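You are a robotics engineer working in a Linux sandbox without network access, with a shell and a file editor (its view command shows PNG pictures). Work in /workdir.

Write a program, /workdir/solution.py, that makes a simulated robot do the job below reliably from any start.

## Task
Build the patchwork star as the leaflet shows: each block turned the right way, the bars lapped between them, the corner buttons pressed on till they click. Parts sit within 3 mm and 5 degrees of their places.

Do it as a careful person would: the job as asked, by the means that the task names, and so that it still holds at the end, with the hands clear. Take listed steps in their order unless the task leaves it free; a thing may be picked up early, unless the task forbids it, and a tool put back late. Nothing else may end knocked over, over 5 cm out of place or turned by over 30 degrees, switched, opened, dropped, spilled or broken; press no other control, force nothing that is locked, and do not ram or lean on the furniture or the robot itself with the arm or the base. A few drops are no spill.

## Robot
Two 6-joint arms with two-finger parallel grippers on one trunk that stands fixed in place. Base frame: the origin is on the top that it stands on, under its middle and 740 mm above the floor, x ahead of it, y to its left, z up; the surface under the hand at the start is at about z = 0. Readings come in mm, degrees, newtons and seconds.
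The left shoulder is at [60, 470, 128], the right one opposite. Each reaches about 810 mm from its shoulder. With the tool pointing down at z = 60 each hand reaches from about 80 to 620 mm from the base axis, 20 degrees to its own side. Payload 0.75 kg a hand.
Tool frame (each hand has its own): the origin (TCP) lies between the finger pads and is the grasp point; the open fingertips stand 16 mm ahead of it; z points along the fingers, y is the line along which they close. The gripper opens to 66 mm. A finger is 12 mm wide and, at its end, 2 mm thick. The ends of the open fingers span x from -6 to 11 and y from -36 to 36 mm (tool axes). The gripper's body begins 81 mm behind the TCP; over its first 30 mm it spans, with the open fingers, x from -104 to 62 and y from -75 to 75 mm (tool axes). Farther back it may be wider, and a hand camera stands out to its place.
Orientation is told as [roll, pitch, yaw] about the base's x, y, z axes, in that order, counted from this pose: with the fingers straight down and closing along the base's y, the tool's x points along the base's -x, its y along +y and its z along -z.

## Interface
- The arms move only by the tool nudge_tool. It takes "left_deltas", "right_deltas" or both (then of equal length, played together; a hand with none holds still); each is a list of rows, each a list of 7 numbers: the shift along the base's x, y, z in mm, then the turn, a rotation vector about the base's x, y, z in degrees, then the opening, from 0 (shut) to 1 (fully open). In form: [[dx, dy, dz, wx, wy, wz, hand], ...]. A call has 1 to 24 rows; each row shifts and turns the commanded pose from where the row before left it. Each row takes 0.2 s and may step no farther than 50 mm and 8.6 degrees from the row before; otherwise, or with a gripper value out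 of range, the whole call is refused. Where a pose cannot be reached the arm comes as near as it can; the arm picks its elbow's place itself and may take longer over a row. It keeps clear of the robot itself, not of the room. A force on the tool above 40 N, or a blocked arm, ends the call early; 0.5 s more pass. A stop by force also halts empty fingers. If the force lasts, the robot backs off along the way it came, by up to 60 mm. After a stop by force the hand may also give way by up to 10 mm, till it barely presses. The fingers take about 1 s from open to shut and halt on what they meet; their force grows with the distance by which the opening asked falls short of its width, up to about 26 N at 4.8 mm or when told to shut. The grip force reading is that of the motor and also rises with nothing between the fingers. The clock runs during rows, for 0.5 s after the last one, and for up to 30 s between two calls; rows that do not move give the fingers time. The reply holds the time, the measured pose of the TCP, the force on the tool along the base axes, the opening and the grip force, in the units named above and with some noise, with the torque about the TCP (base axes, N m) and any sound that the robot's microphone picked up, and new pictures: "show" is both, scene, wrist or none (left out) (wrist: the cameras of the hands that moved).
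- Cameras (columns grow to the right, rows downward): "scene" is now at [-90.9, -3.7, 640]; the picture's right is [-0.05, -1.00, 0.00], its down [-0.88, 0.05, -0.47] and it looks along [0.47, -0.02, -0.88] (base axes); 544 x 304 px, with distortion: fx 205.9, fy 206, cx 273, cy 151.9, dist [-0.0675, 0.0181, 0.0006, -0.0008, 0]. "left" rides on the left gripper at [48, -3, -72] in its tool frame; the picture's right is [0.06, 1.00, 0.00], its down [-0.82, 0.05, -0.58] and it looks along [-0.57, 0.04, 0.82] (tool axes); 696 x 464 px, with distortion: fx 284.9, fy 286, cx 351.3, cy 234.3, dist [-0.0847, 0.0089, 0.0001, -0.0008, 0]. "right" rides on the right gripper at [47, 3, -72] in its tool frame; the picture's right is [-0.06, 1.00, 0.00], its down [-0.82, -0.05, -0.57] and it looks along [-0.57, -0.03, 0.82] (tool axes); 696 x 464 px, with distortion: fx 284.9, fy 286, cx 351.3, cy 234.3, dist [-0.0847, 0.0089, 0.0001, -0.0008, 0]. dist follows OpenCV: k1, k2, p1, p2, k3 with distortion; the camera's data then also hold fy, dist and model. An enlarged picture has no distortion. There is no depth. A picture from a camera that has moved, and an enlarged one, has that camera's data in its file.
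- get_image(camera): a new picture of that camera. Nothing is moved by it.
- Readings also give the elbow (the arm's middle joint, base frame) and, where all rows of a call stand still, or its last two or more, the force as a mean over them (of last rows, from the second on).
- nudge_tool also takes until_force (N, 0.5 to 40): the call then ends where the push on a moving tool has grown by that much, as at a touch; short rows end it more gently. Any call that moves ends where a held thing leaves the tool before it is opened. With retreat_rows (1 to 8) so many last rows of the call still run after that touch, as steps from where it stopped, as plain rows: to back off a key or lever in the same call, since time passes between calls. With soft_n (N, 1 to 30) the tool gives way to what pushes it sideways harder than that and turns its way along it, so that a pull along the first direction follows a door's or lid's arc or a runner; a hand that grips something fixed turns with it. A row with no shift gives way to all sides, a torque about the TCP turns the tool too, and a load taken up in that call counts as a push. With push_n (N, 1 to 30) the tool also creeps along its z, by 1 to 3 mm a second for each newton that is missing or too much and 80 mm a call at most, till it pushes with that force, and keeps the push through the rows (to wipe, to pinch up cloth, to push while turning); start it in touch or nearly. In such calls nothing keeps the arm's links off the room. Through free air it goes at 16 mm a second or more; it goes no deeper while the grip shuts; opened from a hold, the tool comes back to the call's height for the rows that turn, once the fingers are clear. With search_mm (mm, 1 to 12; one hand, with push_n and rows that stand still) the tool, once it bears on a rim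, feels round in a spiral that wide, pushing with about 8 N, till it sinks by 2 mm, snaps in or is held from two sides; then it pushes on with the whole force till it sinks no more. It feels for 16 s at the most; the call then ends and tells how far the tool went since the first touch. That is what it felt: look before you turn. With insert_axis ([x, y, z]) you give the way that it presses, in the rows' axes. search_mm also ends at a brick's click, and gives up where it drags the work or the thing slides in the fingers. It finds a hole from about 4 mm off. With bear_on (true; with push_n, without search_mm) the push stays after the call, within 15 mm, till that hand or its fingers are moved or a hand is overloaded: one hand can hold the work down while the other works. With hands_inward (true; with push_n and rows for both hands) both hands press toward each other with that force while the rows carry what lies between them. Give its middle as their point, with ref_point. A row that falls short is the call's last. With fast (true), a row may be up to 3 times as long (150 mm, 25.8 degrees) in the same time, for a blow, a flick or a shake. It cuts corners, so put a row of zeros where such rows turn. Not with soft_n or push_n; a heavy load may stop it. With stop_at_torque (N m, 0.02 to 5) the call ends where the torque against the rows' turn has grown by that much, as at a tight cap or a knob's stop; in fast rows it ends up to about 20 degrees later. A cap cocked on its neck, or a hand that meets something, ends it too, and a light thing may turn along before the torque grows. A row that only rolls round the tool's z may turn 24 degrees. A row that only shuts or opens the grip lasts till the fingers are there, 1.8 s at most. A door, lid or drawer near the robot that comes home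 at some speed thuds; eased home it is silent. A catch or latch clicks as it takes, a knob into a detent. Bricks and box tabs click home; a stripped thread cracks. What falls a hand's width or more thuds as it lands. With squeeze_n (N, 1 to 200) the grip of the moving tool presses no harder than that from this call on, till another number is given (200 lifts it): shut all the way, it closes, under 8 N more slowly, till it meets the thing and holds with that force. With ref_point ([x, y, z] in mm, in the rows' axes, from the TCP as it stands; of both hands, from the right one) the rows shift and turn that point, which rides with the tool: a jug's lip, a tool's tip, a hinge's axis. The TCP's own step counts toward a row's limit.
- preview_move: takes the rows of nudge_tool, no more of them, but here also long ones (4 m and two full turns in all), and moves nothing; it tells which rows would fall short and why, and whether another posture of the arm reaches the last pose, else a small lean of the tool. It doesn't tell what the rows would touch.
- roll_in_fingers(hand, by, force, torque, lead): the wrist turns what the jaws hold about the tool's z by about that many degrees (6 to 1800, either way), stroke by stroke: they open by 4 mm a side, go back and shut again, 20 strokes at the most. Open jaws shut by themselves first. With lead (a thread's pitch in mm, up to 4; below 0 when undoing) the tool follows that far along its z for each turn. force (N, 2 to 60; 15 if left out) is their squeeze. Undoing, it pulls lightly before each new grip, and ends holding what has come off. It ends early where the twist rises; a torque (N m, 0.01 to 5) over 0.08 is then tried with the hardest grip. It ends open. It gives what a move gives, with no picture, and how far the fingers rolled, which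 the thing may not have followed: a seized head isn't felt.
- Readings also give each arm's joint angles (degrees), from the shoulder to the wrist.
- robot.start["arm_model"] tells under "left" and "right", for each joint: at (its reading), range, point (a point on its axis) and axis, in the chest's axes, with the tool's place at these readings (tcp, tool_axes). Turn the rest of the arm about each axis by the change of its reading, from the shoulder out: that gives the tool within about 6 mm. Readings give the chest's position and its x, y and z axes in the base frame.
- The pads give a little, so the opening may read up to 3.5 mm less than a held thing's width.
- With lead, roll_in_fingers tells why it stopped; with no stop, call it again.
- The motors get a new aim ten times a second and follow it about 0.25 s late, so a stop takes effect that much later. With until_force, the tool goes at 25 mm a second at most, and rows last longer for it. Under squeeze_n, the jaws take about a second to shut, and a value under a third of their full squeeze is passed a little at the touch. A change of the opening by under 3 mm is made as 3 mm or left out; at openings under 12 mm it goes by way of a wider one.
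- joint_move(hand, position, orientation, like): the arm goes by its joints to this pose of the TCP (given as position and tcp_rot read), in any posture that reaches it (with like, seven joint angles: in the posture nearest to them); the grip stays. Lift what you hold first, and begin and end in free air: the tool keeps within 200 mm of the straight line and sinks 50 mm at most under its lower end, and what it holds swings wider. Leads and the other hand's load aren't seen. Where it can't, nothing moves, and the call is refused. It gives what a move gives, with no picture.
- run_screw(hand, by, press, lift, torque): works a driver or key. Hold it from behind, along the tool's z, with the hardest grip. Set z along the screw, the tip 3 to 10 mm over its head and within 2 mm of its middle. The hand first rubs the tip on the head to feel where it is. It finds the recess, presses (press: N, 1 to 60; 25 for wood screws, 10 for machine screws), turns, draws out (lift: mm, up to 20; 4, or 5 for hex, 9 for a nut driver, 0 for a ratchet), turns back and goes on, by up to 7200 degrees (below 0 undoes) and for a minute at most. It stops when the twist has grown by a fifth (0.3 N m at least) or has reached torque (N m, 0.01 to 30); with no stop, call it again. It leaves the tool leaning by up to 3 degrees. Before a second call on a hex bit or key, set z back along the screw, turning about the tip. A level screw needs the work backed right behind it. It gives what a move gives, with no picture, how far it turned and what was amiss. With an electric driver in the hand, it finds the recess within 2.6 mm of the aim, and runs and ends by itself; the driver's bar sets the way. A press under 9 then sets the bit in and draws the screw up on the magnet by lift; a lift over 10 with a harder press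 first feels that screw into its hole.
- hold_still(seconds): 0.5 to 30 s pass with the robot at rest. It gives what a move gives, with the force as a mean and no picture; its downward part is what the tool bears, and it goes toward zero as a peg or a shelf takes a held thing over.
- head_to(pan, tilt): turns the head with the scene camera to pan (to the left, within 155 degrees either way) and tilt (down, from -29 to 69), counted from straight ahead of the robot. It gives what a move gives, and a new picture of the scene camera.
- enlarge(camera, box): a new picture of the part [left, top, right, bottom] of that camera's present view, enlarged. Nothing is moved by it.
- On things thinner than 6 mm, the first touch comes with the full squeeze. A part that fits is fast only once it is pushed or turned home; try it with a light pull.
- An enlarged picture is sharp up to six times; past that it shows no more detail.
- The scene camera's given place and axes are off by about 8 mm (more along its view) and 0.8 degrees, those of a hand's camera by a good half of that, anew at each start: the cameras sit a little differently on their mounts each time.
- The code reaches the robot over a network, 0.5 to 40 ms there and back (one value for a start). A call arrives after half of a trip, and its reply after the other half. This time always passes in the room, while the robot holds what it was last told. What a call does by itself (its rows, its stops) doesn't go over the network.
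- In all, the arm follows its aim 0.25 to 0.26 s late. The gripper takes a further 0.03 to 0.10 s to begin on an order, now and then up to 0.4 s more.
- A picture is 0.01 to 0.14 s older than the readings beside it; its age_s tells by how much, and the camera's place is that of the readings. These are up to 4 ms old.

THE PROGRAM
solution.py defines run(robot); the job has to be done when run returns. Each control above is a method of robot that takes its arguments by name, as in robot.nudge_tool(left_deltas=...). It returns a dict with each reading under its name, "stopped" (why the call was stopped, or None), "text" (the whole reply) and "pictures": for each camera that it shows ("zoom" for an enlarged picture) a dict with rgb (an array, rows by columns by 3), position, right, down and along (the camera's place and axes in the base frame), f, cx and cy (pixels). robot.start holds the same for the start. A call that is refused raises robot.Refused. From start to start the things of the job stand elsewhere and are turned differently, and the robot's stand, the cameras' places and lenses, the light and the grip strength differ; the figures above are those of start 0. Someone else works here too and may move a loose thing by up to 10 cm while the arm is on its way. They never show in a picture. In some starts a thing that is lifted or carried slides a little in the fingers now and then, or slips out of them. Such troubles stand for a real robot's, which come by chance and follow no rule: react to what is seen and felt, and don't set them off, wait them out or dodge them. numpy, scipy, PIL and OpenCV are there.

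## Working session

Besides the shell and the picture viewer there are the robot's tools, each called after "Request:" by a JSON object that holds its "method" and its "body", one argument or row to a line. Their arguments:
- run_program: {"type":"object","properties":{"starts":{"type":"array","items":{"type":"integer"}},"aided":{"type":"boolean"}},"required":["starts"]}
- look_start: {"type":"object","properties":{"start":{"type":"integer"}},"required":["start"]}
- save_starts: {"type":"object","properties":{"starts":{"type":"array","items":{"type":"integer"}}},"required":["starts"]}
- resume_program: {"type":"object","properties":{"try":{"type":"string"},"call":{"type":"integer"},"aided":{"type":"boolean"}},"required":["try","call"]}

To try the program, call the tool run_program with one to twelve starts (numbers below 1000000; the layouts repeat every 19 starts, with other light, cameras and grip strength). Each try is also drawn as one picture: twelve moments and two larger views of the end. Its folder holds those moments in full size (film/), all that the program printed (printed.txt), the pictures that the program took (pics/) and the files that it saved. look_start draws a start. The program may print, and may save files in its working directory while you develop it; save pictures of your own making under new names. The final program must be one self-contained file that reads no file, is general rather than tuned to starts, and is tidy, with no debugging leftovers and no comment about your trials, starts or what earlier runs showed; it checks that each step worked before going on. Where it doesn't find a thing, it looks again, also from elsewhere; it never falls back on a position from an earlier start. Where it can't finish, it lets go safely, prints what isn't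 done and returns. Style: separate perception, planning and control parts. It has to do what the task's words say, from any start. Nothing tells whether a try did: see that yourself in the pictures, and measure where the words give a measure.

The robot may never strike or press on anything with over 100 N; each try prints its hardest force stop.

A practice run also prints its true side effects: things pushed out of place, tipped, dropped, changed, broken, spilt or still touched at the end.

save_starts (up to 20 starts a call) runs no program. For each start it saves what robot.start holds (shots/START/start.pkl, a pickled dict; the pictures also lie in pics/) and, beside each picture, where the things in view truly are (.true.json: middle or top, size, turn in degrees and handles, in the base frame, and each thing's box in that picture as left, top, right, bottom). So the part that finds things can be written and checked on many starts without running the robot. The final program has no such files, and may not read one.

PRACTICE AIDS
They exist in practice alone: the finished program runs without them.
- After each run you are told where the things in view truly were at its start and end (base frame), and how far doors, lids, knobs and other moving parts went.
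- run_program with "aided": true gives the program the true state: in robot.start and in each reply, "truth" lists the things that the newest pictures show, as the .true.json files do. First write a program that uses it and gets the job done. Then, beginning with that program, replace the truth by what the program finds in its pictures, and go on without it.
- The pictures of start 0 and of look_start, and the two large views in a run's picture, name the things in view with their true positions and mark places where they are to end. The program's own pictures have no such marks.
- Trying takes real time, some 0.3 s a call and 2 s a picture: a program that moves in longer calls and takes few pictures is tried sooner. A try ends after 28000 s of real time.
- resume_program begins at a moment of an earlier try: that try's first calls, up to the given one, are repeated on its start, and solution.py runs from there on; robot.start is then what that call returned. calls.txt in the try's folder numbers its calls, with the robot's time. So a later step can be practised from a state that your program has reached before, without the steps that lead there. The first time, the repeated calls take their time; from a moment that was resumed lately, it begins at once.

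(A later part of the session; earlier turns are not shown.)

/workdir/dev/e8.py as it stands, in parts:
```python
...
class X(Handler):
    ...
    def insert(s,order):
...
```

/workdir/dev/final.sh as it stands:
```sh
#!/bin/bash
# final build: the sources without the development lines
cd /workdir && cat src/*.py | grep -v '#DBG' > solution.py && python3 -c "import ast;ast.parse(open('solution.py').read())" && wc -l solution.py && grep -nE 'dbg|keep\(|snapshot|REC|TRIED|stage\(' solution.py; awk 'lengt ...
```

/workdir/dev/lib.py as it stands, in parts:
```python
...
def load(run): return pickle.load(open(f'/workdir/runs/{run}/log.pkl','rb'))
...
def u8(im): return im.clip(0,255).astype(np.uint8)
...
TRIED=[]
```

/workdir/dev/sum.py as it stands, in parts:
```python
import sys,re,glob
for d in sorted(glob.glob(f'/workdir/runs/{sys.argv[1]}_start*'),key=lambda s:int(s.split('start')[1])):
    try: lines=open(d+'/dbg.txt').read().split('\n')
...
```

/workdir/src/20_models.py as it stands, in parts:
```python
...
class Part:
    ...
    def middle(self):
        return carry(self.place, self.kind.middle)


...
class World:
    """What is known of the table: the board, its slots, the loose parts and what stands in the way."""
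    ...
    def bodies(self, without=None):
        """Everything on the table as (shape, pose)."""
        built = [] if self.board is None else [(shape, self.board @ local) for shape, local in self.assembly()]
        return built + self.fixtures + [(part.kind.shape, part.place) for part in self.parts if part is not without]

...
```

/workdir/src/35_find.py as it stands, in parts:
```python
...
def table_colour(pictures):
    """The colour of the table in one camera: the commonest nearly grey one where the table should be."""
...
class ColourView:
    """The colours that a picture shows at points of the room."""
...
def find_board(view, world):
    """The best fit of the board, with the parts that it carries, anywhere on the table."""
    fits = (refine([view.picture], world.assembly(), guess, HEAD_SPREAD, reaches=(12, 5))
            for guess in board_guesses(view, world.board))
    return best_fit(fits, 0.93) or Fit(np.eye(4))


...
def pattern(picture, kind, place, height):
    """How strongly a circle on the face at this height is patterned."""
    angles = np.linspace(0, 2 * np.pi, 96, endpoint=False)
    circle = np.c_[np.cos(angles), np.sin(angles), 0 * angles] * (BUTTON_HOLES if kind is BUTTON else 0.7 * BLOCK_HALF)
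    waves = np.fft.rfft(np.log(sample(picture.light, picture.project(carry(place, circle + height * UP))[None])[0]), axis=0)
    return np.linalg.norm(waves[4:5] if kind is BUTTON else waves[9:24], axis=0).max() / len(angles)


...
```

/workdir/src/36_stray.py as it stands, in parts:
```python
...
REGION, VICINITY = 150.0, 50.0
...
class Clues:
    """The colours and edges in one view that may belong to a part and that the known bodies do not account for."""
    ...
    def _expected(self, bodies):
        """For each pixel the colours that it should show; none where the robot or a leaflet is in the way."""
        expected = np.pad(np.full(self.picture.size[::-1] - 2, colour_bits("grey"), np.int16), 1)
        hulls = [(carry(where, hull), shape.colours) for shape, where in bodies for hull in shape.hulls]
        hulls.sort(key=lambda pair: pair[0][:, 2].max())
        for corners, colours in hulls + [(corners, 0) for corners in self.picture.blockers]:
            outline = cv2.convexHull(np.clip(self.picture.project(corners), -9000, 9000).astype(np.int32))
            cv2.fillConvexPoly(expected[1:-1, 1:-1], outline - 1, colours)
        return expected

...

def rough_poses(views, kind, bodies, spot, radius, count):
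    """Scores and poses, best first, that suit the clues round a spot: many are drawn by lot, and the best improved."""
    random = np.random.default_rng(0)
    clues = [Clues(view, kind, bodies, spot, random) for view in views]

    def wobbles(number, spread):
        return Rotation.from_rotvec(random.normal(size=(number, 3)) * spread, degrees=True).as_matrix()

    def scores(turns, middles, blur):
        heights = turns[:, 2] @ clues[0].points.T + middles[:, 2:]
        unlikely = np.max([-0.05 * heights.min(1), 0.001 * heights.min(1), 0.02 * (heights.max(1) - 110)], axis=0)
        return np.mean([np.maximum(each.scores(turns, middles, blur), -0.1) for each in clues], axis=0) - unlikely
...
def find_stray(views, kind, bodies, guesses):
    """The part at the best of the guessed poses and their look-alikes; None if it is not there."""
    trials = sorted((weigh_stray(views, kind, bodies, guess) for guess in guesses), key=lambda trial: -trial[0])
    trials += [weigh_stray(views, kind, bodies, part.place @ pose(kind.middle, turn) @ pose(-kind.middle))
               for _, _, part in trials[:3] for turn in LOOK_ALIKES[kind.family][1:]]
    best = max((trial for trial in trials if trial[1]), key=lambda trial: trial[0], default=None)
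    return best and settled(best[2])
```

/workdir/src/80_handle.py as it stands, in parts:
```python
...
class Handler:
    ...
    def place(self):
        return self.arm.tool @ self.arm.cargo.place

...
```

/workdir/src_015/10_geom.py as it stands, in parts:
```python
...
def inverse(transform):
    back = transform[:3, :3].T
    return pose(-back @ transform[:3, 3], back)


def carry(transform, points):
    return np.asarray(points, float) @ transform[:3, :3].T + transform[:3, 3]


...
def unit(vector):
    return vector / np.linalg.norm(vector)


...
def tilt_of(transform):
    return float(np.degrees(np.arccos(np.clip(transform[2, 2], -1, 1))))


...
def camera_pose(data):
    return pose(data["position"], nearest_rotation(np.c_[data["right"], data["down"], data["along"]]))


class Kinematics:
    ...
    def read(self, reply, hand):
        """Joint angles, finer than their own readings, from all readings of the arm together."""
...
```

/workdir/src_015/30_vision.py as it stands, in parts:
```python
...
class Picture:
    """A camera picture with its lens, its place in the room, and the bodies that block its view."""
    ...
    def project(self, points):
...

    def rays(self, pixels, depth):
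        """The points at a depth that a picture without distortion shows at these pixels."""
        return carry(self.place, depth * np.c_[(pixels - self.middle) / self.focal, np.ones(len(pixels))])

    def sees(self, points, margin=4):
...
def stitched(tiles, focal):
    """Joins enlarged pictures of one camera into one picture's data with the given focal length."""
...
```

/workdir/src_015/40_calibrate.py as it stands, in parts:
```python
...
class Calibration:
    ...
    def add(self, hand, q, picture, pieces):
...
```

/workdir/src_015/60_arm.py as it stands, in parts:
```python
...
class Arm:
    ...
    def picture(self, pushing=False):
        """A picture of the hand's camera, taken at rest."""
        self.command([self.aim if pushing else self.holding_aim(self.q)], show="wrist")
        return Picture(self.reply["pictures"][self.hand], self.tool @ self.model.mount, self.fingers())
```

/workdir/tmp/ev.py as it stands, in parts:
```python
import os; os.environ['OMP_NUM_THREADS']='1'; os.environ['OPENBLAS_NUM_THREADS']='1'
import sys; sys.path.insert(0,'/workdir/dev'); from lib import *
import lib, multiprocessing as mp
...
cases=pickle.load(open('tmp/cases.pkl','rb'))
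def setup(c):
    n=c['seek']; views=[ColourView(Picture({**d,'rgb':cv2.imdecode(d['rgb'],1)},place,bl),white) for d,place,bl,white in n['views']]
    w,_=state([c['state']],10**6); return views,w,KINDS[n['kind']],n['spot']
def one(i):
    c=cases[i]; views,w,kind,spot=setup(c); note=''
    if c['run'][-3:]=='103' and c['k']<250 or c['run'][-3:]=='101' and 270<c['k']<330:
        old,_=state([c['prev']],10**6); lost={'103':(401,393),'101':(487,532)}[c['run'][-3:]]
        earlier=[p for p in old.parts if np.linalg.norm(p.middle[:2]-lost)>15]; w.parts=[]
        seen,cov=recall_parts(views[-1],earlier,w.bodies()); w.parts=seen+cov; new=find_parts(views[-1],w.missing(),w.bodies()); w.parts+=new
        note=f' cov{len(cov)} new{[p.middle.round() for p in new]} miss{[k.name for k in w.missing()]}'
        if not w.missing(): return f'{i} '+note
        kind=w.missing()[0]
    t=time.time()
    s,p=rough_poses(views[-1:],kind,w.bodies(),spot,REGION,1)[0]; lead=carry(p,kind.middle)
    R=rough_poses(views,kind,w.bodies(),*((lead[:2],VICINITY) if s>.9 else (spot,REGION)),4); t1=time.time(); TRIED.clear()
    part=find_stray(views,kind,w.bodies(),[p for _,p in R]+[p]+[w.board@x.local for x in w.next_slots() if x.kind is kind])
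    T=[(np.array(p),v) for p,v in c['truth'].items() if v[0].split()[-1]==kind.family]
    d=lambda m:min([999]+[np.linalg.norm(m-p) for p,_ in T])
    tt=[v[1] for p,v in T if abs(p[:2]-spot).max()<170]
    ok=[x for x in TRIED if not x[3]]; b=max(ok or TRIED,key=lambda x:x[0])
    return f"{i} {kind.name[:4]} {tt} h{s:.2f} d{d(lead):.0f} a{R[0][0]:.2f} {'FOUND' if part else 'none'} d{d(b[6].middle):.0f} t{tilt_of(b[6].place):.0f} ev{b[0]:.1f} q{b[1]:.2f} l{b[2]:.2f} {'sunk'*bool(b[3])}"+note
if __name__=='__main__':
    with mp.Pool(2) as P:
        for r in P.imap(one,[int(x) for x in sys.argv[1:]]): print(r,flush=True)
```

View /workdir/runs/016_start120/film.png

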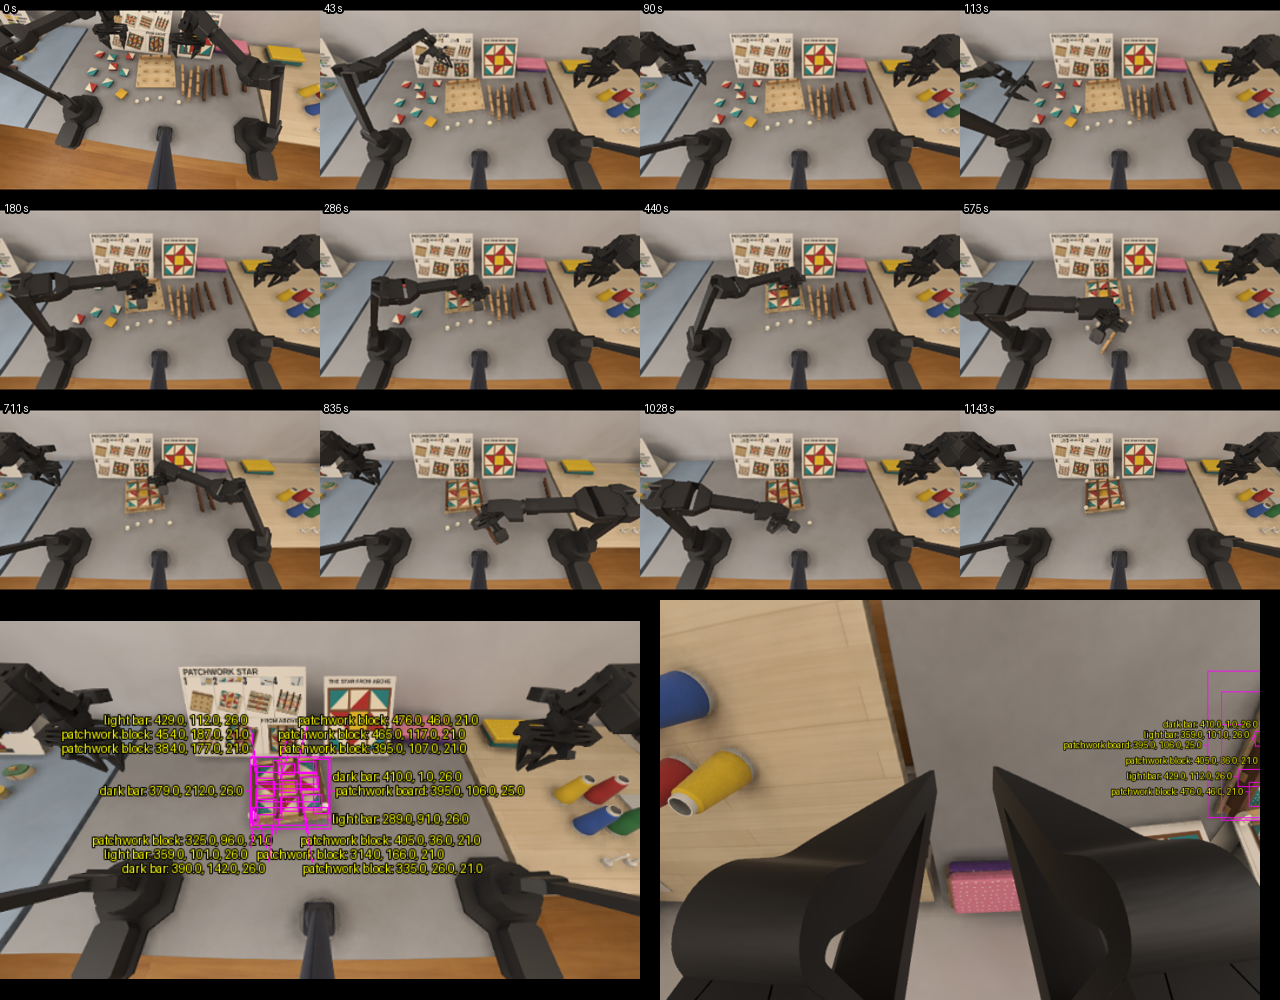

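```bash
cd /workdir && ls runs/016_start120 runs/016_start120/film && cp solution.py tmp/solution_016.py && cp -r src src_016
```

```text
runs/016_start120:
calls.txt
film
film.png
pics
printed.txt
solution.py

runs/016_start120/film:
00_0s.png
01_43s.png
02_90s.png
03_113s.png
04_180s.png
05_286s.png
06_440s.png
07_575s.png
08_711s.png
09_835s.png
10_1028s.png
11_1143s.png
```

```bash
cd /workdir && ls runs/016_start120/pics | tail -12; ls runs/016_start120/pics | wc -l; cat runs/016_start120/pics/$(ls runs/016_start120/pics | grep json | tail -1); tail -8 runs/016_start120/calls.txt | cut -c1-200; grep -n "head_to" runs/016_start120/calls.txt | cut -c1-150; grep -n "head_to" runs/016_start121/calls.txt | cut -c1-150
```

```text
820_left.json
820_left.png
827_scene.json
827_scene.png
828_zoom.json
828_zoom.png
829_zoom.json
829_zoom.png
830_zoom.json
830_zoom.png
831_zoom.json
831_zoom.png
458
{"position": [-81.9, -0.0, 648.9], "right": [-0.001, -1.0, 0.0], "down": [-0.8196, 0.0008, -0.5729], "along": [0.5729, -0.0005, -0.8196], "f": 573.4, "cx": 14.1, "cy": 23.4, "age_s": 0.087}764 1134.1 s nudge_tool
765 1139.6 s nudge_tool
766 1142.1 s nudge_tool
767 1143.1 s head_to
768 1143.2 s enlarge
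769 1143.2 s enlarge
770 1143.2 s enlarge
771 1143.2 s enlarge
3:3 7.8 s head_to
41:41 91.4 s head_to
46:46 92.9 s head_to
57:57 106.9 s head_to
767:767 1143.1 s head_to
3:3 8.5 s head_to
41:41 94.9 s head_to
46:46 96.5 s head_to
264:264 427.6 s head_to
722:722 1074.3 s head_to
```

```bash
cd /workdir && cat > dev/end.py <<'EOF'
"""python3 dev/end.py RUN [starts] -> tmp/a.png : the board in the last overview of each try"""
import sys; sys.path.insert(0,'/workdir/dev'); from lib import *
import json,re,os
ims=[]
runs=sorted(glob.glob(f'/workdir/runs/{sys.argv[1]}_start*'))
if sys.argv[2:]: runs=[r for r in runs if r.split('start')[-1] in sys.argv[2:]]
for run in runs:
    Z=sorted(glob.glob(run+'/pics/*_zoom.png'),key=lambda f:int(os.path.basename(f).split('_')[0]))[-4:]
    tiles=[{**json.load(open(z[:-3]+'json')),'rgb':cv2.imread(z)[:,:,::-1].astype(np.float32)} for z in Z]
    pic=Picture(stitched(tiles,600),camera_pose(tiles[0])); view=ColourView(pic,table_colour([pic]))
    w=World()
    for s in w.slots: s.filled=True
    f=find_board(view,w); c=pic.project([f.place[:3,3]+(0,0,25)])[0]
    M=np.array([[1,0,-(c[0]-130)],[0,1,-(c[1]-110)]])*1.6
    im=u8(cv2.warpAffine(pic.rgb,M,(416,352),flags=cv2.INTER_CUBIC))[:,:,::-1].copy()
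    cv2.putText(im,run.split('start')[-1]+f' q{f.quality:.2f}',(4,16),0,.55,(0,0,0),2); ims.append(im)
n=min(len(ims),4)
while len(ims)%n: ims.append(0*ims[0])
cv2.imwrite('/workdir/tmp/a.png',np.vstack([np.hstack(ims[i:i+n]) for i in range(0,len(ims),n)]))
EOF
python3 dev/end.py 016
```

```text
(no output)
```

View /workdir/tmp/a.png

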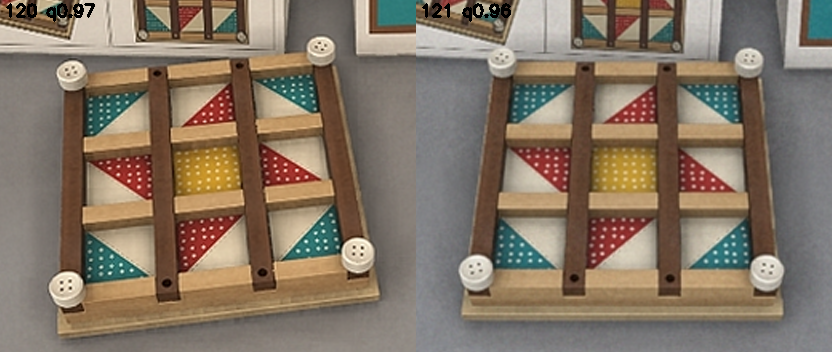

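```bash
cd /workdir
python3 - <<'EOF'
p='/workdir/src/36_stray.py'
s=open(p).read()
s=s.replace('''def rough_poses(views, kind, bodies, spot, radius, count):
    """Scores and poses, best first, that suit the clues round a spot: many are drawn by lot, and the best improved."""
    random = np.random.default_rng(0)
''','''def rough_poses(views, kind, bodies, spot, radius, count, random):
    """Scores and poses, best first, that suit the clues round a spot: many are drawn by lot, and the best improved."""
''')
open(p,'w').write(s)
p='/workdir/tmp/ev.py'
s=open(p).read()
s=s.replace("def one(i):\n","def one(i):\n    i,seed=divmod(i,100); rng=np.random.default_rng(seed)\n").replace("REGION,1)[0]","REGION,1,rng)[0]").replace("(spot,REGION)),4)","(spot,REGION)),4,rng)")
s=s.replace("[int(x) for x in sys.argv[1:]]","[int(x)*100+k for x in sys.argv[2:] for k in range(int(sys.argv[1]))]")
s=s.replace("{'sunk'*bool(b[3])}\"+note","{'sunk'*bool(b[3])} {t1-t:.0f}s {time.time()-t1:.0f}s\"+note")
open(p,'w').write(s)
EOF
time python3 tmp/ev.py 3 1 21 22 54 62 78 82
```

```text
1 butt [] h1.30 d999 a0.80 FOUND d999 t174 ev2.5 q0.87 l0.83  9s 0s
1 butt [] h1.29 d999 a0.78 FOUND d999 t174 ev2.5 q0.87 l0.88  10s 0s
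1 butt [] h1.29 d999 a0.80 FOUND d999 t174 ev2.5 q0.87 l0.83  9s 0s
21 ligh [90, 0] h0.97 d31 a0.31 none d136 t7 ev0.6 q0.73 l0.22 sunk 10s 1s
21 ligh [90, 0] h0.98 d10 a0.35 none d136 t7 ev0.6 q0.73 l0.22 sunk 9s 1s
21 ligh [90, 0] h0.96 d4 a0.33 FOUND d2 t92 ev3.9 q0.93 l0.94  10s 2s
22 ligh [90, 0] h0.99 d20 a0.31 none d136 t6 ev0.6 q0.73 l0.24 sunk 10s 1s
22 ligh [90, 0] h0.98 d14 a0.35 none d136 t6 ev0.6 q0.73 l0.24 sunk 9s 1s
22 ligh [90, 0] h0.97 d3 a0.34 FOUND d1 t92 ev3.8 q0.93 l0.93  10s 2s
54 red  [23] h1.43 d18 a0.46 none d7 t8 ev1.1 q0.69 l0.93 sunk 9s 2s
54 red  [23] h1.37 d19 a0.44 none d7 t7 ev1.1 q0.69 l0.54 sunk 9s 2s
54 red  [23] h1.30 d12 a0.49 none d16 t74 ev0.2 q0.58 l0.77 sunk 10s 2s
62 teal [0] h1.51 d31 a0.50 none d19 t3 ev0.1 q0.57 l0.68 sunk 10s 2s
62 teal [0] h1.52 d34 a0.48 none d33 t4 ev-0.1 q0.52 l0.50 sunk 10s 2s
62 teal [0] h1.56 d13 a0.52 none d18 t69 ev0.3 q0.59 l0.63 sunk 10s 2s
78 dark [180] h0.95 d16 a0.32 none d18 t7 ev1.0 q0.73 l1.00  9s 2s
78 dark [180] h1.00 d16 a0.32 none d18 t7 ev1.0 q0.73 l1.00  10s 2s
78 dark [180] h0.98 d22 a0.32 none d18 t7 ev1.0 q0.73 l1.00  10s 2s
82 red  [0, 0, 0] h1.31 d46 a0.40 FOUND d5 t1 ev3.3 q0.94 l1.00  10s 2s cov1 new[] miss['red block']
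82 red  [0, 0, 0] h1.26 d55 a0.40 FOUND d5 t1 ev3.4 q0.95 l1.00  10s 2s cov1 new[] miss['red block']
82 red  [0, 0, 0] h1.29 d37 a0.40 none d17 t16 ev0.2 q0.58 l0.74  9s 2s cov1 new[] miss['red block']
real	2m10.908s
user	3m54.929s
sys	0m11.515s
```

```bash
cd /workdir && cat > tmp/cv.py <<'EOF'
import sys; sys.path.insert(0,'/workdir/tmp'); sys.path.insert(0,'/workdir/dev')
from ev import *
rows=[]
for i in map(int,sys.argv[1:]):
    c=cases[i]; views,w,kind,spot=setup(c)
    T=[(np.array(p),v) for p,v in c['truth'].items() if v[0].split()[-1]==kind.family and abs(np.array(p)[:2]-spot).max()<170]
    print(i,c['run'],c['k'],kind.name,spot,T)
    row=[]
    for v in views:
        pic=v.picture; ctr=pic.project([T[-1][0] if T else np.r_[spot,10]])[0]
        sc=1.6 if kind.family!='bar' else 1
        M=np.array([[1,0,-(ctr[0]-200/sc)],[0,1,-(ctr[1]-150/sc)]])*sc
        row.append(cv2.warpAffine(u8(pic.rgb)[:,:,::-1].copy(),M,(400,300),flags=cv2.INTER_CUBIC))
    rows.append(np.hstack(row))
cv2.imwrite('tmp/a.png',np.vstack(rows))
EOF
python3 tmp/cv.py 1 54 62 78
```

```text
1 015_start100 306 button [140. 270.] []
54 015_start101 174 red block [328.57  93.75] [(array([340, 130,  33]), ('patchwork block', 23, 82.0))]
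62 015_start101 507 teal block [420.   0.] [(array([411, 124,  39]), ('patchwork block', 0, -60.0))]
78 015_start102 1590 dark bar [329.27  72.66] [(array([392,  67,  40]), ('dark bar', 180, -179.0))]
```

View /workdir/tmp/a.png

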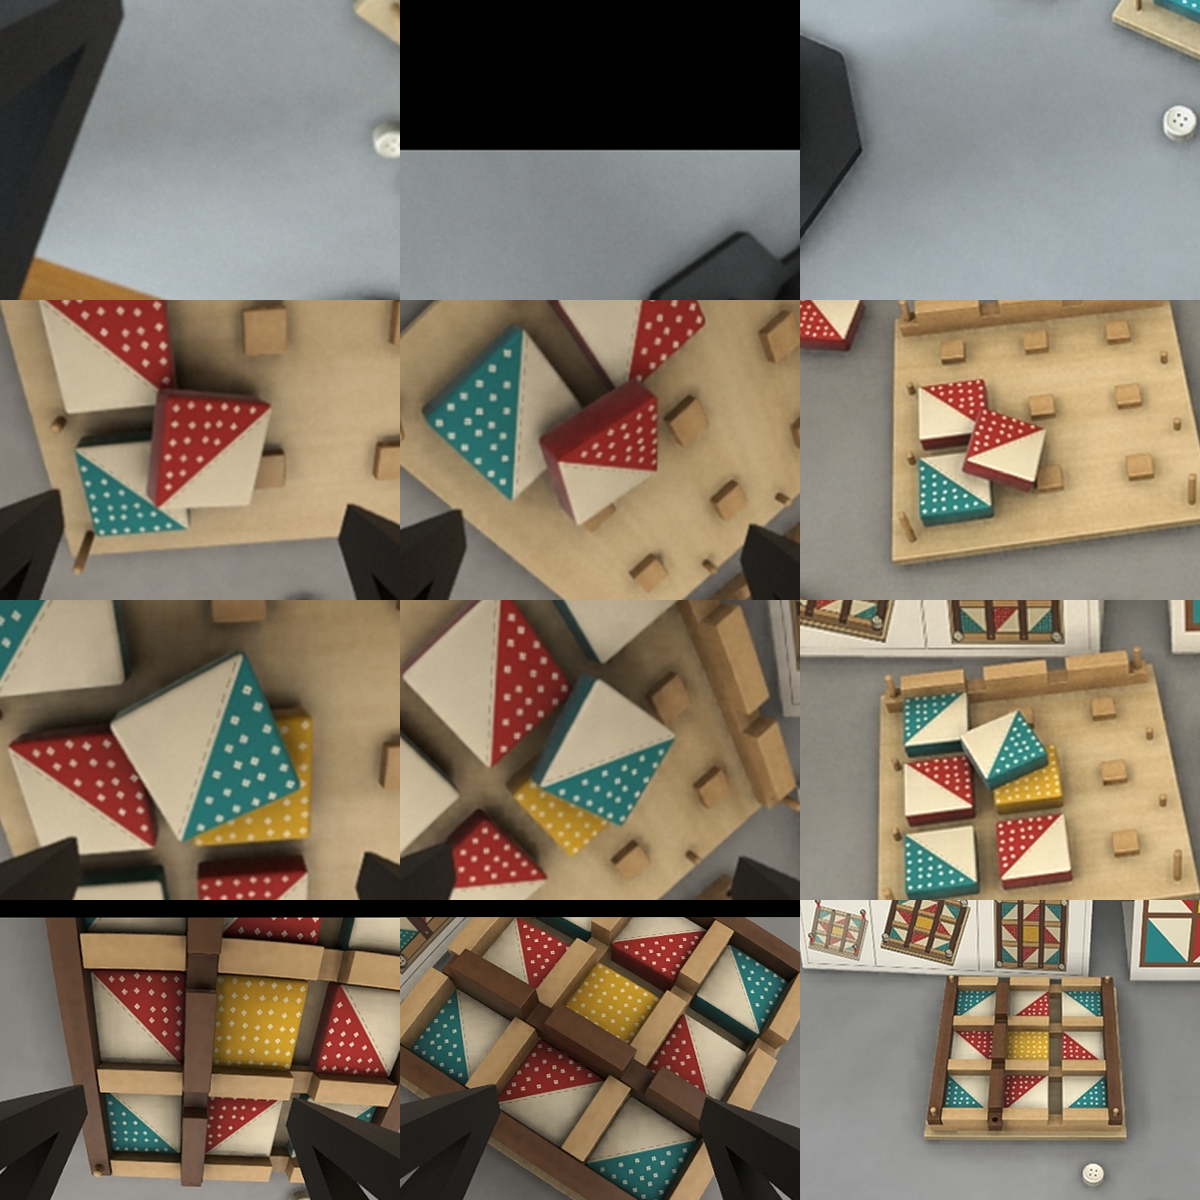

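```bash
cd /workdir && cat > tmp/cw.py <<'EOF'
import sys; sys.path.insert(0,'/workdir/tmp'); sys.path.insert(0,'/workdir/dev')
from ev import *
rows=[]
for i in map(int,sys.argv[1:]):
    c=cases[i]; views,w,kind,spot=setup(c)
    row=[]
    for v in views:
        cl=Clues(v,kind,w.bodies(),spot,np.random.default_rng(0))
        im=u8(v.picture.rgb)[:,:,::-1]*.4; im[cl.worth>.9]+=(0,140,0); im[(cl.worth>.1)&(cl.worth<.9)]+=(0,50,0); im[cl.worth==0]+=(140,0,0)
        row.append(cv2.resize(u8(im),(450,300),interpolation=cv2.INTER_AREA))
    rows.append(np.hstack(row))
cv2.imwrite('tmp/a.png',np.vstack(rows))
EOF
python3 tmp/cw.py 54 62 78
```

```text
(no output)
```

View /workdir/tmp/a.png

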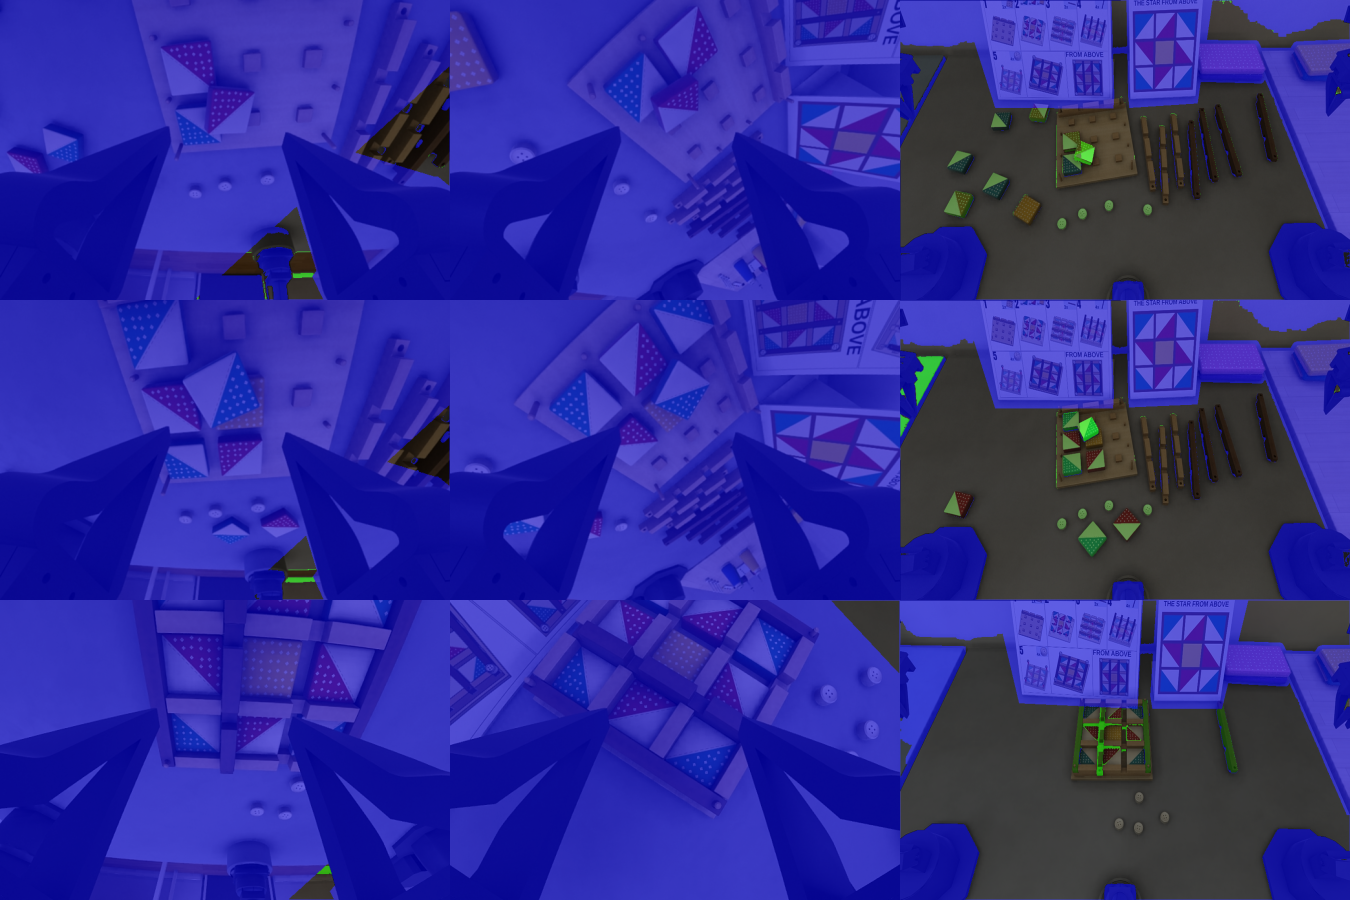

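```bash
cd /workdir && python3 - <<'EOF'
p='/workdir/src/30_vision.py'
s=open(p).read()
s=s.replace('''    def rays(self, pixels, depth):''','''    def silhouette(self, corners):
        """The outline, in whole pixels, of the part of a convex body that is ahead of the camera; None if none is."""
        points = np.linspace(corners[:, None], corners[None], 17).reshape(-1, 3)
        ahead = points[carry(inverse(self.place), points)[:, 2] > 15]
        return cv2.convexHull(self.project(ahead).astype(np.int32)) if len(ahead) else None

    def rays(self, pixels, depth):''')
open(p,'w').write(s)
p='/workdir/src/36_stray.py'
s=open(p).read()
s=s.replace('''            outline = cv2.convexHull(np.clip(self.picture.project(corners), -9000, 9000).astype(np.int32))
            cv2.fillConvexPoly(expected[1:-1, 1:-1], outline - 1, colours)
''','''            outline = self.picture.silhouette(corners)
            if outline is not None:
                cv2.fillConvexPoly(expected[1:-1, 1:-1], outline - 1, colours)
''')
open(p,'w').write(s)
EOF
python3 tmp/cw.py 54 62 78
```

```text
(no output)
```

View /workdir/tmp/a.png

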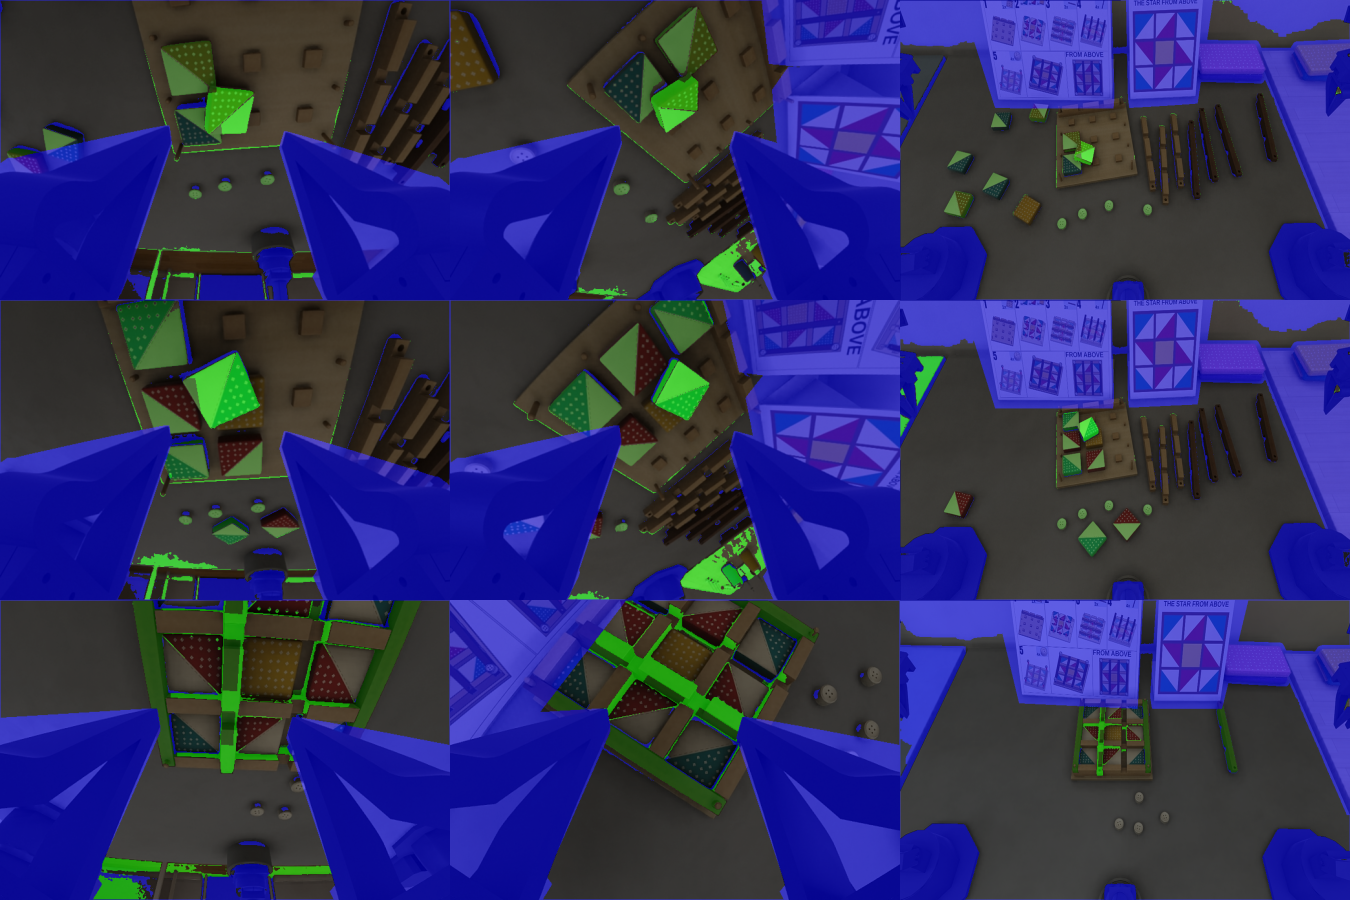

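```bash
cd /workdir && python3 -c "
import pickle;print(len(pickle.load(open('tmp/cases.pkl','rb'))))" ; (time python3 tmp/ev.py 1 $(seq 0 82)) > tmp/ev1.txt 2>&1; grep -v '\[\] .*none' tmp/ev1.txt | cut -c1-110
```

```text
156
1 butt [] h1.30 d999 a1.18 FOUND d999 t174 ev2.5 q0.87 l0.83  9s 0s
2 ligh [90] h1.50 d8 a1.17 FOUND d3 t91 ev2.6 q0.88 l0.95  10s 1s
3 ligh [90] h1.49 d5 a0.88 FOUND d3 t90 ev2.0 q0.88 l0.95  9s 1s
5 ligh [90] h1.62 d9 a1.07 FOUND d3 t90 ev2.2 q0.86 l0.97  9s 1s
6 ligh [90] h1.51 d9 a0.96 FOUND d3 t90 ev2.3 q0.89 l0.95  9s 1s
8 ligh [90] h1.51 d6 a1.15 FOUND d3 t91 ev2.6 q0.88 l0.95  9s 1s
9 ligh [95, 90] h1.63 d3 a0.99 FOUND d2 t95 ev3.4 q1.00 l0.93  10s 2s
10 ligh [90] h1.56 d4 a1.19 FOUND d3 t91 ev2.6 q0.88 l0.95  9s 1s
12 ligh [90] h1.55 d15 a1.17 FOUND d3 t91 ev2.5 q0.88 l0.93  10s 1s
16 ligh [] h1.20 d42 a0.79 FOUND d6 t91 ev3.0 q0.87 l0.99  10s 1s
17 ligh [90] h1.56 d11 a0.91 FOUND d3 t90 ev2.4 q0.86 l0.98  10s 1s
20 butt [] h0.50 d999 a0.59 FOUND d999 t3 ev1.8 q0.91 l1.00  10s 0s
21 ligh [90, 0] h0.97 d21 a1.07 FOUND d2 t92 ev3.9 q0.93 l0.94  10s 1s
22 ligh [90, 0] h0.96 d22 a1.07 FOUND d1 t92 ev3.8 q0.93 l0.93  10s 1s
23 ligh [90, 0] h0.95 d20 a1.14 FOUND d2 t92 ev3.6 q0.94 l0.90  10s 2s
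24 ligh [0] h0.52 d6 a0.46 none d69 t1 ev0.5 q0.67 l0.41  10s 1s
25 ligh [0] h0.56 d20 a0.50 none d23 t89 ev0.9 q0.98 l0.91 sunk 9s 1s
26 ligh [90, 0] h1.57 d6 a0.92 FOUND d3 t90 ev2.0 q0.87 l0.98  10s 1s
27 ligh [0] h0.54 d9 a0.47 none d16 t144 ev0.5 q0.96 l0.98 sunk 10s 1s
28 ligh [90] h1.54 d13 a0.89 FOUND d2 t90 ev3.2 q0.94 l0.92  10s 1s
29 ligh [90] h1.52 d6 a0.99 FOUND d3 t90 ev2.2 q0.88 l0.94  10s 1s
31 ligh [90] h1.52 d11 a1.20 FOUND d3 t91 ev2.5 q0.88 l0.95  10s 1s
34 ligh [90] h1.55 d5 a1.15 FOUND d3 t90 ev2.6 q0.88 l0.95  9s 1s
37 ligh [90] h1.57 d5 a1.18 FOUND d3 t90 ev2.5 q0.87 l0.97  10s 1s
40 ligh [90] h1.57 d9 a1.17 FOUND d3 t91 ev2.6 q0.88 l0.96  9s 1s
42 dark [60] h1.59 d3 a1.40 FOUND d2 t62 ev3.4 q0.96 l1.00  9s 1s
52 dark [] h1.69 d999 a1.56 FOUND d999 t92 ev3.4 q0.94 l1.00  10s 1s
53 butt [] h1.42 d999 a1.61 FOUND d999 t1 ev4.1 q0.89 l1.00  9s 0s
54 red  [23] h1.42 d18 a1.36 FOUND d3 t23 ev3.8 q0.95 l0.97  9s 2s
55 red  [23] h1.43 d19 a1.38 FOUND d3 t23 ev3.3 q0.97 l0.98  10s 2s
57 teal [23, 0] h1.40 d28 a1.42 FOUND d3 t23 ev3.5 q0.93 l1.00  10s 1s cov2 new[] miss['teal block']
58 teal [23, 0] h1.44 d33 a1.42 FOUND d3 t23 ev3.5 q0.93 l1.00  9s 1s cov2 new[] miss['teal block']
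59 teal [0] h1.58 d31 a1.37 FOUND d3 t1 ev3.3 q0.89 l1.00  10s 2s
60 teal [0] h1.58 d31 a1.37 FOUND d3 t1 ev3.7 q0.93 l1.00  9s 2s
61 teal [0] h1.51 d32 a1.55 FOUND d3 t0 ev3.4 q0.95 l1.00  9s 2s
62 teal [0] h1.52 d13 a1.52 FOUND d3 t0 ev3.4 q0.95 l0.99  10s 2s
63 teal [0] h1.53 d31 a1.54 FOUND d3 t0 ev3.5 q0.97 l1.00  10s 2s
65 teal [34] h1.63 d2 a1.58 FOUND d2 t33 ev3.3 q0.94 l1.00  10s 2s
66 ligh [91] h1.64 d5 a1.10 FOUND d3 t91 ev2.5 q0.94 l0.89  9s 1s
67 dark [] h1.67 d313 a1.74 FOUND d316 t91 ev3.7 q0.95 l1.00  8s 1s
68 red  [31] h1.45 d9 a1.48 FOUND d7 t29 ev3.9 q0.98 l1.00  8s 2s
69 teal [31] h1.63 d7 a1.50 FOUND d7 t30 ev3.8 q0.97 l1.00  8s 1s
70 teal [2] h1.47 d35 a1.37 FOUND d7 t2 ev2.7 q0.85 l1.00  8s 2s
71 teal [2] h1.47 d34 a1.38 FOUND d8 t2 ev2.8 q0.86 l1.00  8s 2s
72 ligh [74] h1.46 d11 a1.29 FOUND d8 t75 ev3.7 q0.95 l0.99  8s 1s
73 ligh [0] h1.14 d12 a1.11 FOUND d6 t1 ev3.4 q0.94 l1.00  8s 1s
74 ligh [90] h1.60 d7 a1.43 FOUND d6 t90 ev3.8 q0.97 l0.97  8s 1s
75 ligh [90] h1.62 d6 a1.38 FOUND d9 t90 ev3.0 q0.86 l1.00  9s 1s
77 dark [90] h1.70 d15 a1.58 FOUND d9 t91 ev3.6 q0.97 l1.00  9s 1s
78 dark [180] h0.96 d13 a0.81 FOUND d6 t180 ev2.4 q0.97 l1.00  8s 1s
79 red  [0, 0, 0] h1.28 d44 a1.14 FOUND d5 t1 ev3.1 q0.94 l0.97  8s 2s cov1 new[] miss['red block']
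80 red  [0, 0, 0] h1.28 d38 a1.13 FOUND d5 t2 ev2.9 q0.95 l1.00  8s 1s cov1 new[] miss['red block']
82 red  [0, 0, 0] h1.28 d44 a1.20 FOUND d5 t1 ev3.3 q0.95 l1.00  8s 2s cov1 new[] miss['red block']

real	7m39.153s
user	14m16.389s
sys	0m45.925s
```

```bash
cd /workdir && cat > tmp/cb.py <<'EOF'
import sys; sys.path.insert(0,'/workdir/tmp'); sys.path.insert(0,'/workdir/dev')
from ev import *
def f(i):
    c=cases[i]; views,w,kind,spot=setup(c); rng=np.random.default_rng(0)
    s,p=rough_poses(views[-1:],kind,w.bodies(),spot,REGION,1,rng)[0]; lead=carry(p,kind.middle)
    R=rough_poses(views,kind,w.bodies(),*((lead[:2],VICINITY) if s>.9 else (spot,REGION)),4,rng); TRIED.clear()
    part=find_stray(views,kind,w.bodies(),[p for _,p in R]+[p]); out=f'{i} {c["run"]} {c["k"]} h{s:.2f} {part and (part.middle.round(),round(tilt_of(part.place)))}'
    seen=set()
    for x in sorted(TRIED,key=lambda x:-x[0])[:8]:
        pl=x[6].place; key=tilt_of(pl)>90
        if x[0]<1 or key in seen: continue
        seen.add(key); o=[]
        for v in views:
            pic=v.picture; fa=unit(carry(inverse(pl),pic.place[:3,3])-kind.middle)[2]
            if pic.sees(carry(pl,kind.probes)).mean()>.8: o.append(f'f{fa:.2f} p{pattern(pic,kind,pl,kind.height*(fa>0)):.2f} r{np.linalg.norm(pic.project(carry(pl,[(4.2,0,7)]))-pic.project(carry(pl,[(0,0,7)]))):.1f}')
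        out+=f'\n    ev{x[0]:.1f} q{x[1]:.2f} t{tilt_of(pl):.0f} {o}'
    return out
I=[i for i,c in enumerate(cases) if c['seek']['kind']=='button']
print(len(I))
with mp.Pool(2) as P:
    for r in P.imap(f,I[:36]):
        if '\n' in r: print(r,flush=True)
EOF
python3 tmp/cb.py
```

```text
18
1 015_start100 306 h1.30 (array([290., 318.,   5.]), 174)
    ev3.0 q0.83 t6 ['f0.92 p0.10 r5.0', 'f0.89 p0.04 r5.1', 'f0.86 p0.03 r2.7']
    ev2.5 q0.87 t174 ['f-0.94 p0.06 r4.9', 'f-0.81 p0.07 r4.8', 'f-0.82 p0.02 r3.0']
13 015_start100 703 h0.57 None
    ev2.2 q0.89 t170 ['f-0.91 p0.05 r5.3', 'f-0.72 p0.12 r4.3', 'f-0.92 p0.12 r3.5']
    ev1.4 q0.73 t18 ['f0.85 p0.04 r5.2', 'f0.66 p0.08 r4.4', 'f0.92 p0.12 r3.6']
15 015_start100 734 h0.80 None
    ev1.2 q0.97 t176 ['f-0.81 p0.08 r3.8', 'f-0.90 p0.16 r5.3', 'f-0.90 p0.10 r3.3']
19 015_start100 898 h0.74 None
    ev1.1 q0.91 t127 ['f-0.05 p0.01 r2.5']
20 015_start100 915 h0.50 (array([220.,  59.,   7.]), 0)
    ev1.8 q0.91 t3 ['f0.83 p0.07 r4.2', 'f0.94 p0.15 r6.0', 'f0.89 p0.08 r3.3']
    ev1.1 q0.76 t157 ['f-0.42 p0.02 r2.4', 'f-1.00 p0.09 r3.7']
53 015_start100 2467 h1.42 (array([502., -33.,   7.]), 0)
    ev4.1 q0.89 t1 ['f0.94 p0.19 r4.8', 'f0.91 p0.17 r5.1', 'f0.75 p0.08 r2.9']
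    ev3.6 q0.95 t179 ['f-0.94 p0.21 r4.8', 'f-0.90 p0.21 r4.8', 'f-0.74 p0.11 r2.8']
146 015_start103 2340 h1.79 (array([187., 120.,   7.]), 0)
    ev4.1 q0.89 t0 ['f0.95 p0.15 r5.1', 'f0.85 p0.17 r4.7', 'f0.91 p0.12 r3.5']
    ev3.3 q0.92 t178 ['f-0.94 p0.19 r5.0', 'f-0.87 p0.23 r5.1', 'f-0.92 p0.14 r3.5']
147 015_start103 2376 h1.59 (array([184., 185.,  12.]), 97)
    ev3.9 q0.93 t86 ['f-0.10 p0.02 r3.9', 'f0.54 p0.02 r4.6', 'f0.06 p0.01 r3.7']
    ev3.5 q0.90 t97 ['f0.06 p0.02 r3.9', 'f-0.58 p0.05 r4.7', 'f-0.10 p0.01 r3.7']
148 015_start103 2433 h1.58 (array([188.,   1.,  12.]), 96)
    ev4.3 q0.95 t96 ['f-0.11 p0.01 r4.0', 'f-0.46 p0.05 r4.9', 'f0.18 p0.01 r2.4']
    ev4.2 q0.92 t84 ['f0.10 p0.01 r3.6', 'f0.45 p0.02 r5.2', 'f-0.19 p0.01 r3.2']
150 015_start103 2523 h1.79 (array([187., 120.,   7.]), 0)
    ev3.7 q0.86 t1 ['f0.95 p0.17 r5.1', 'f0.86 p0.14 r4.6', 'f0.91 p0.13 r3.6']
    ev3.2 q0.91 t173 ['f-0.92 p0.18 r5.0', 'f-0.81 p0.13 r4.4', 'f-0.94 p0.11 r3.6']
151 015_start103 2552 h1.78 (array([187., 120.,   7.]), 0)
    ev4.0 q0.88 t2 ['f0.95 p0.19 r5.1', 'f0.87 p0.15 r4.4', 'f0.90 p0.16 r3.7']
    ev3.5 q0.95 t177 ['f-0.94 p0.22 r5.0', 'f-0.88 p0.23 r4.4', 'f-0.92 p0.19 r3.7']
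152 015_start103 2581 h1.78 (array([187., 120.,   7.]), 0)
    ev3.9 q0.88 t0 ['f0.95 p0.17 r5.1', 'f0.86 p0.14 r4.3', 'f0.91 p0.17 r3.7']
    ev3.3 q0.92 t178 ['f-0.94 p0.20 r5.0', 'f-0.87 p0.22 r4.7', 'f-0.92 p0.20 r3.5']
153 015_start103 2617 h1.41 (array([270., 227.,  51.]), 26)
    ev4.5 q0.93 t26 ['f0.61 p0.05 r5.5', 'f0.85 p0.15 r5.4', 'f0.94 p0.14 r3.4']
    ev3.4 q0.93 t155 ['f-0.62 p0.18 r5.5', 'f-0.85 p0.24 r5.3', 'f-0.94 p0.17 r3.4']
154 015_start103 2689 h1.57 (array([188.,   1.,  13.]), 96)
    ev4.5 q0.92 t84 ['f0.22 p0.01 r2.4', 'f0.46 p0.01 r4.8', 'f-0.19 p0.00 r3.8']
    ev4.1 q0.91 t96 ['f-0.22 p0.01 r3.6', 'f-0.46 p0.05 r5.2', 'f0.19 p0.00 r3.3']
155 015_start103 2772 h1.79 (array([190.,  59.,   7.]), 0)
    ev3.2 q0.89 t4 ['f0.84 p0.03 r4.6', 'f0.94 p0.17 r3.7']
    ev2.7 q0.94 t173 ['f-0.80 p0.06 r4.6', 'f-0.95 p0.11 r3.6']
```

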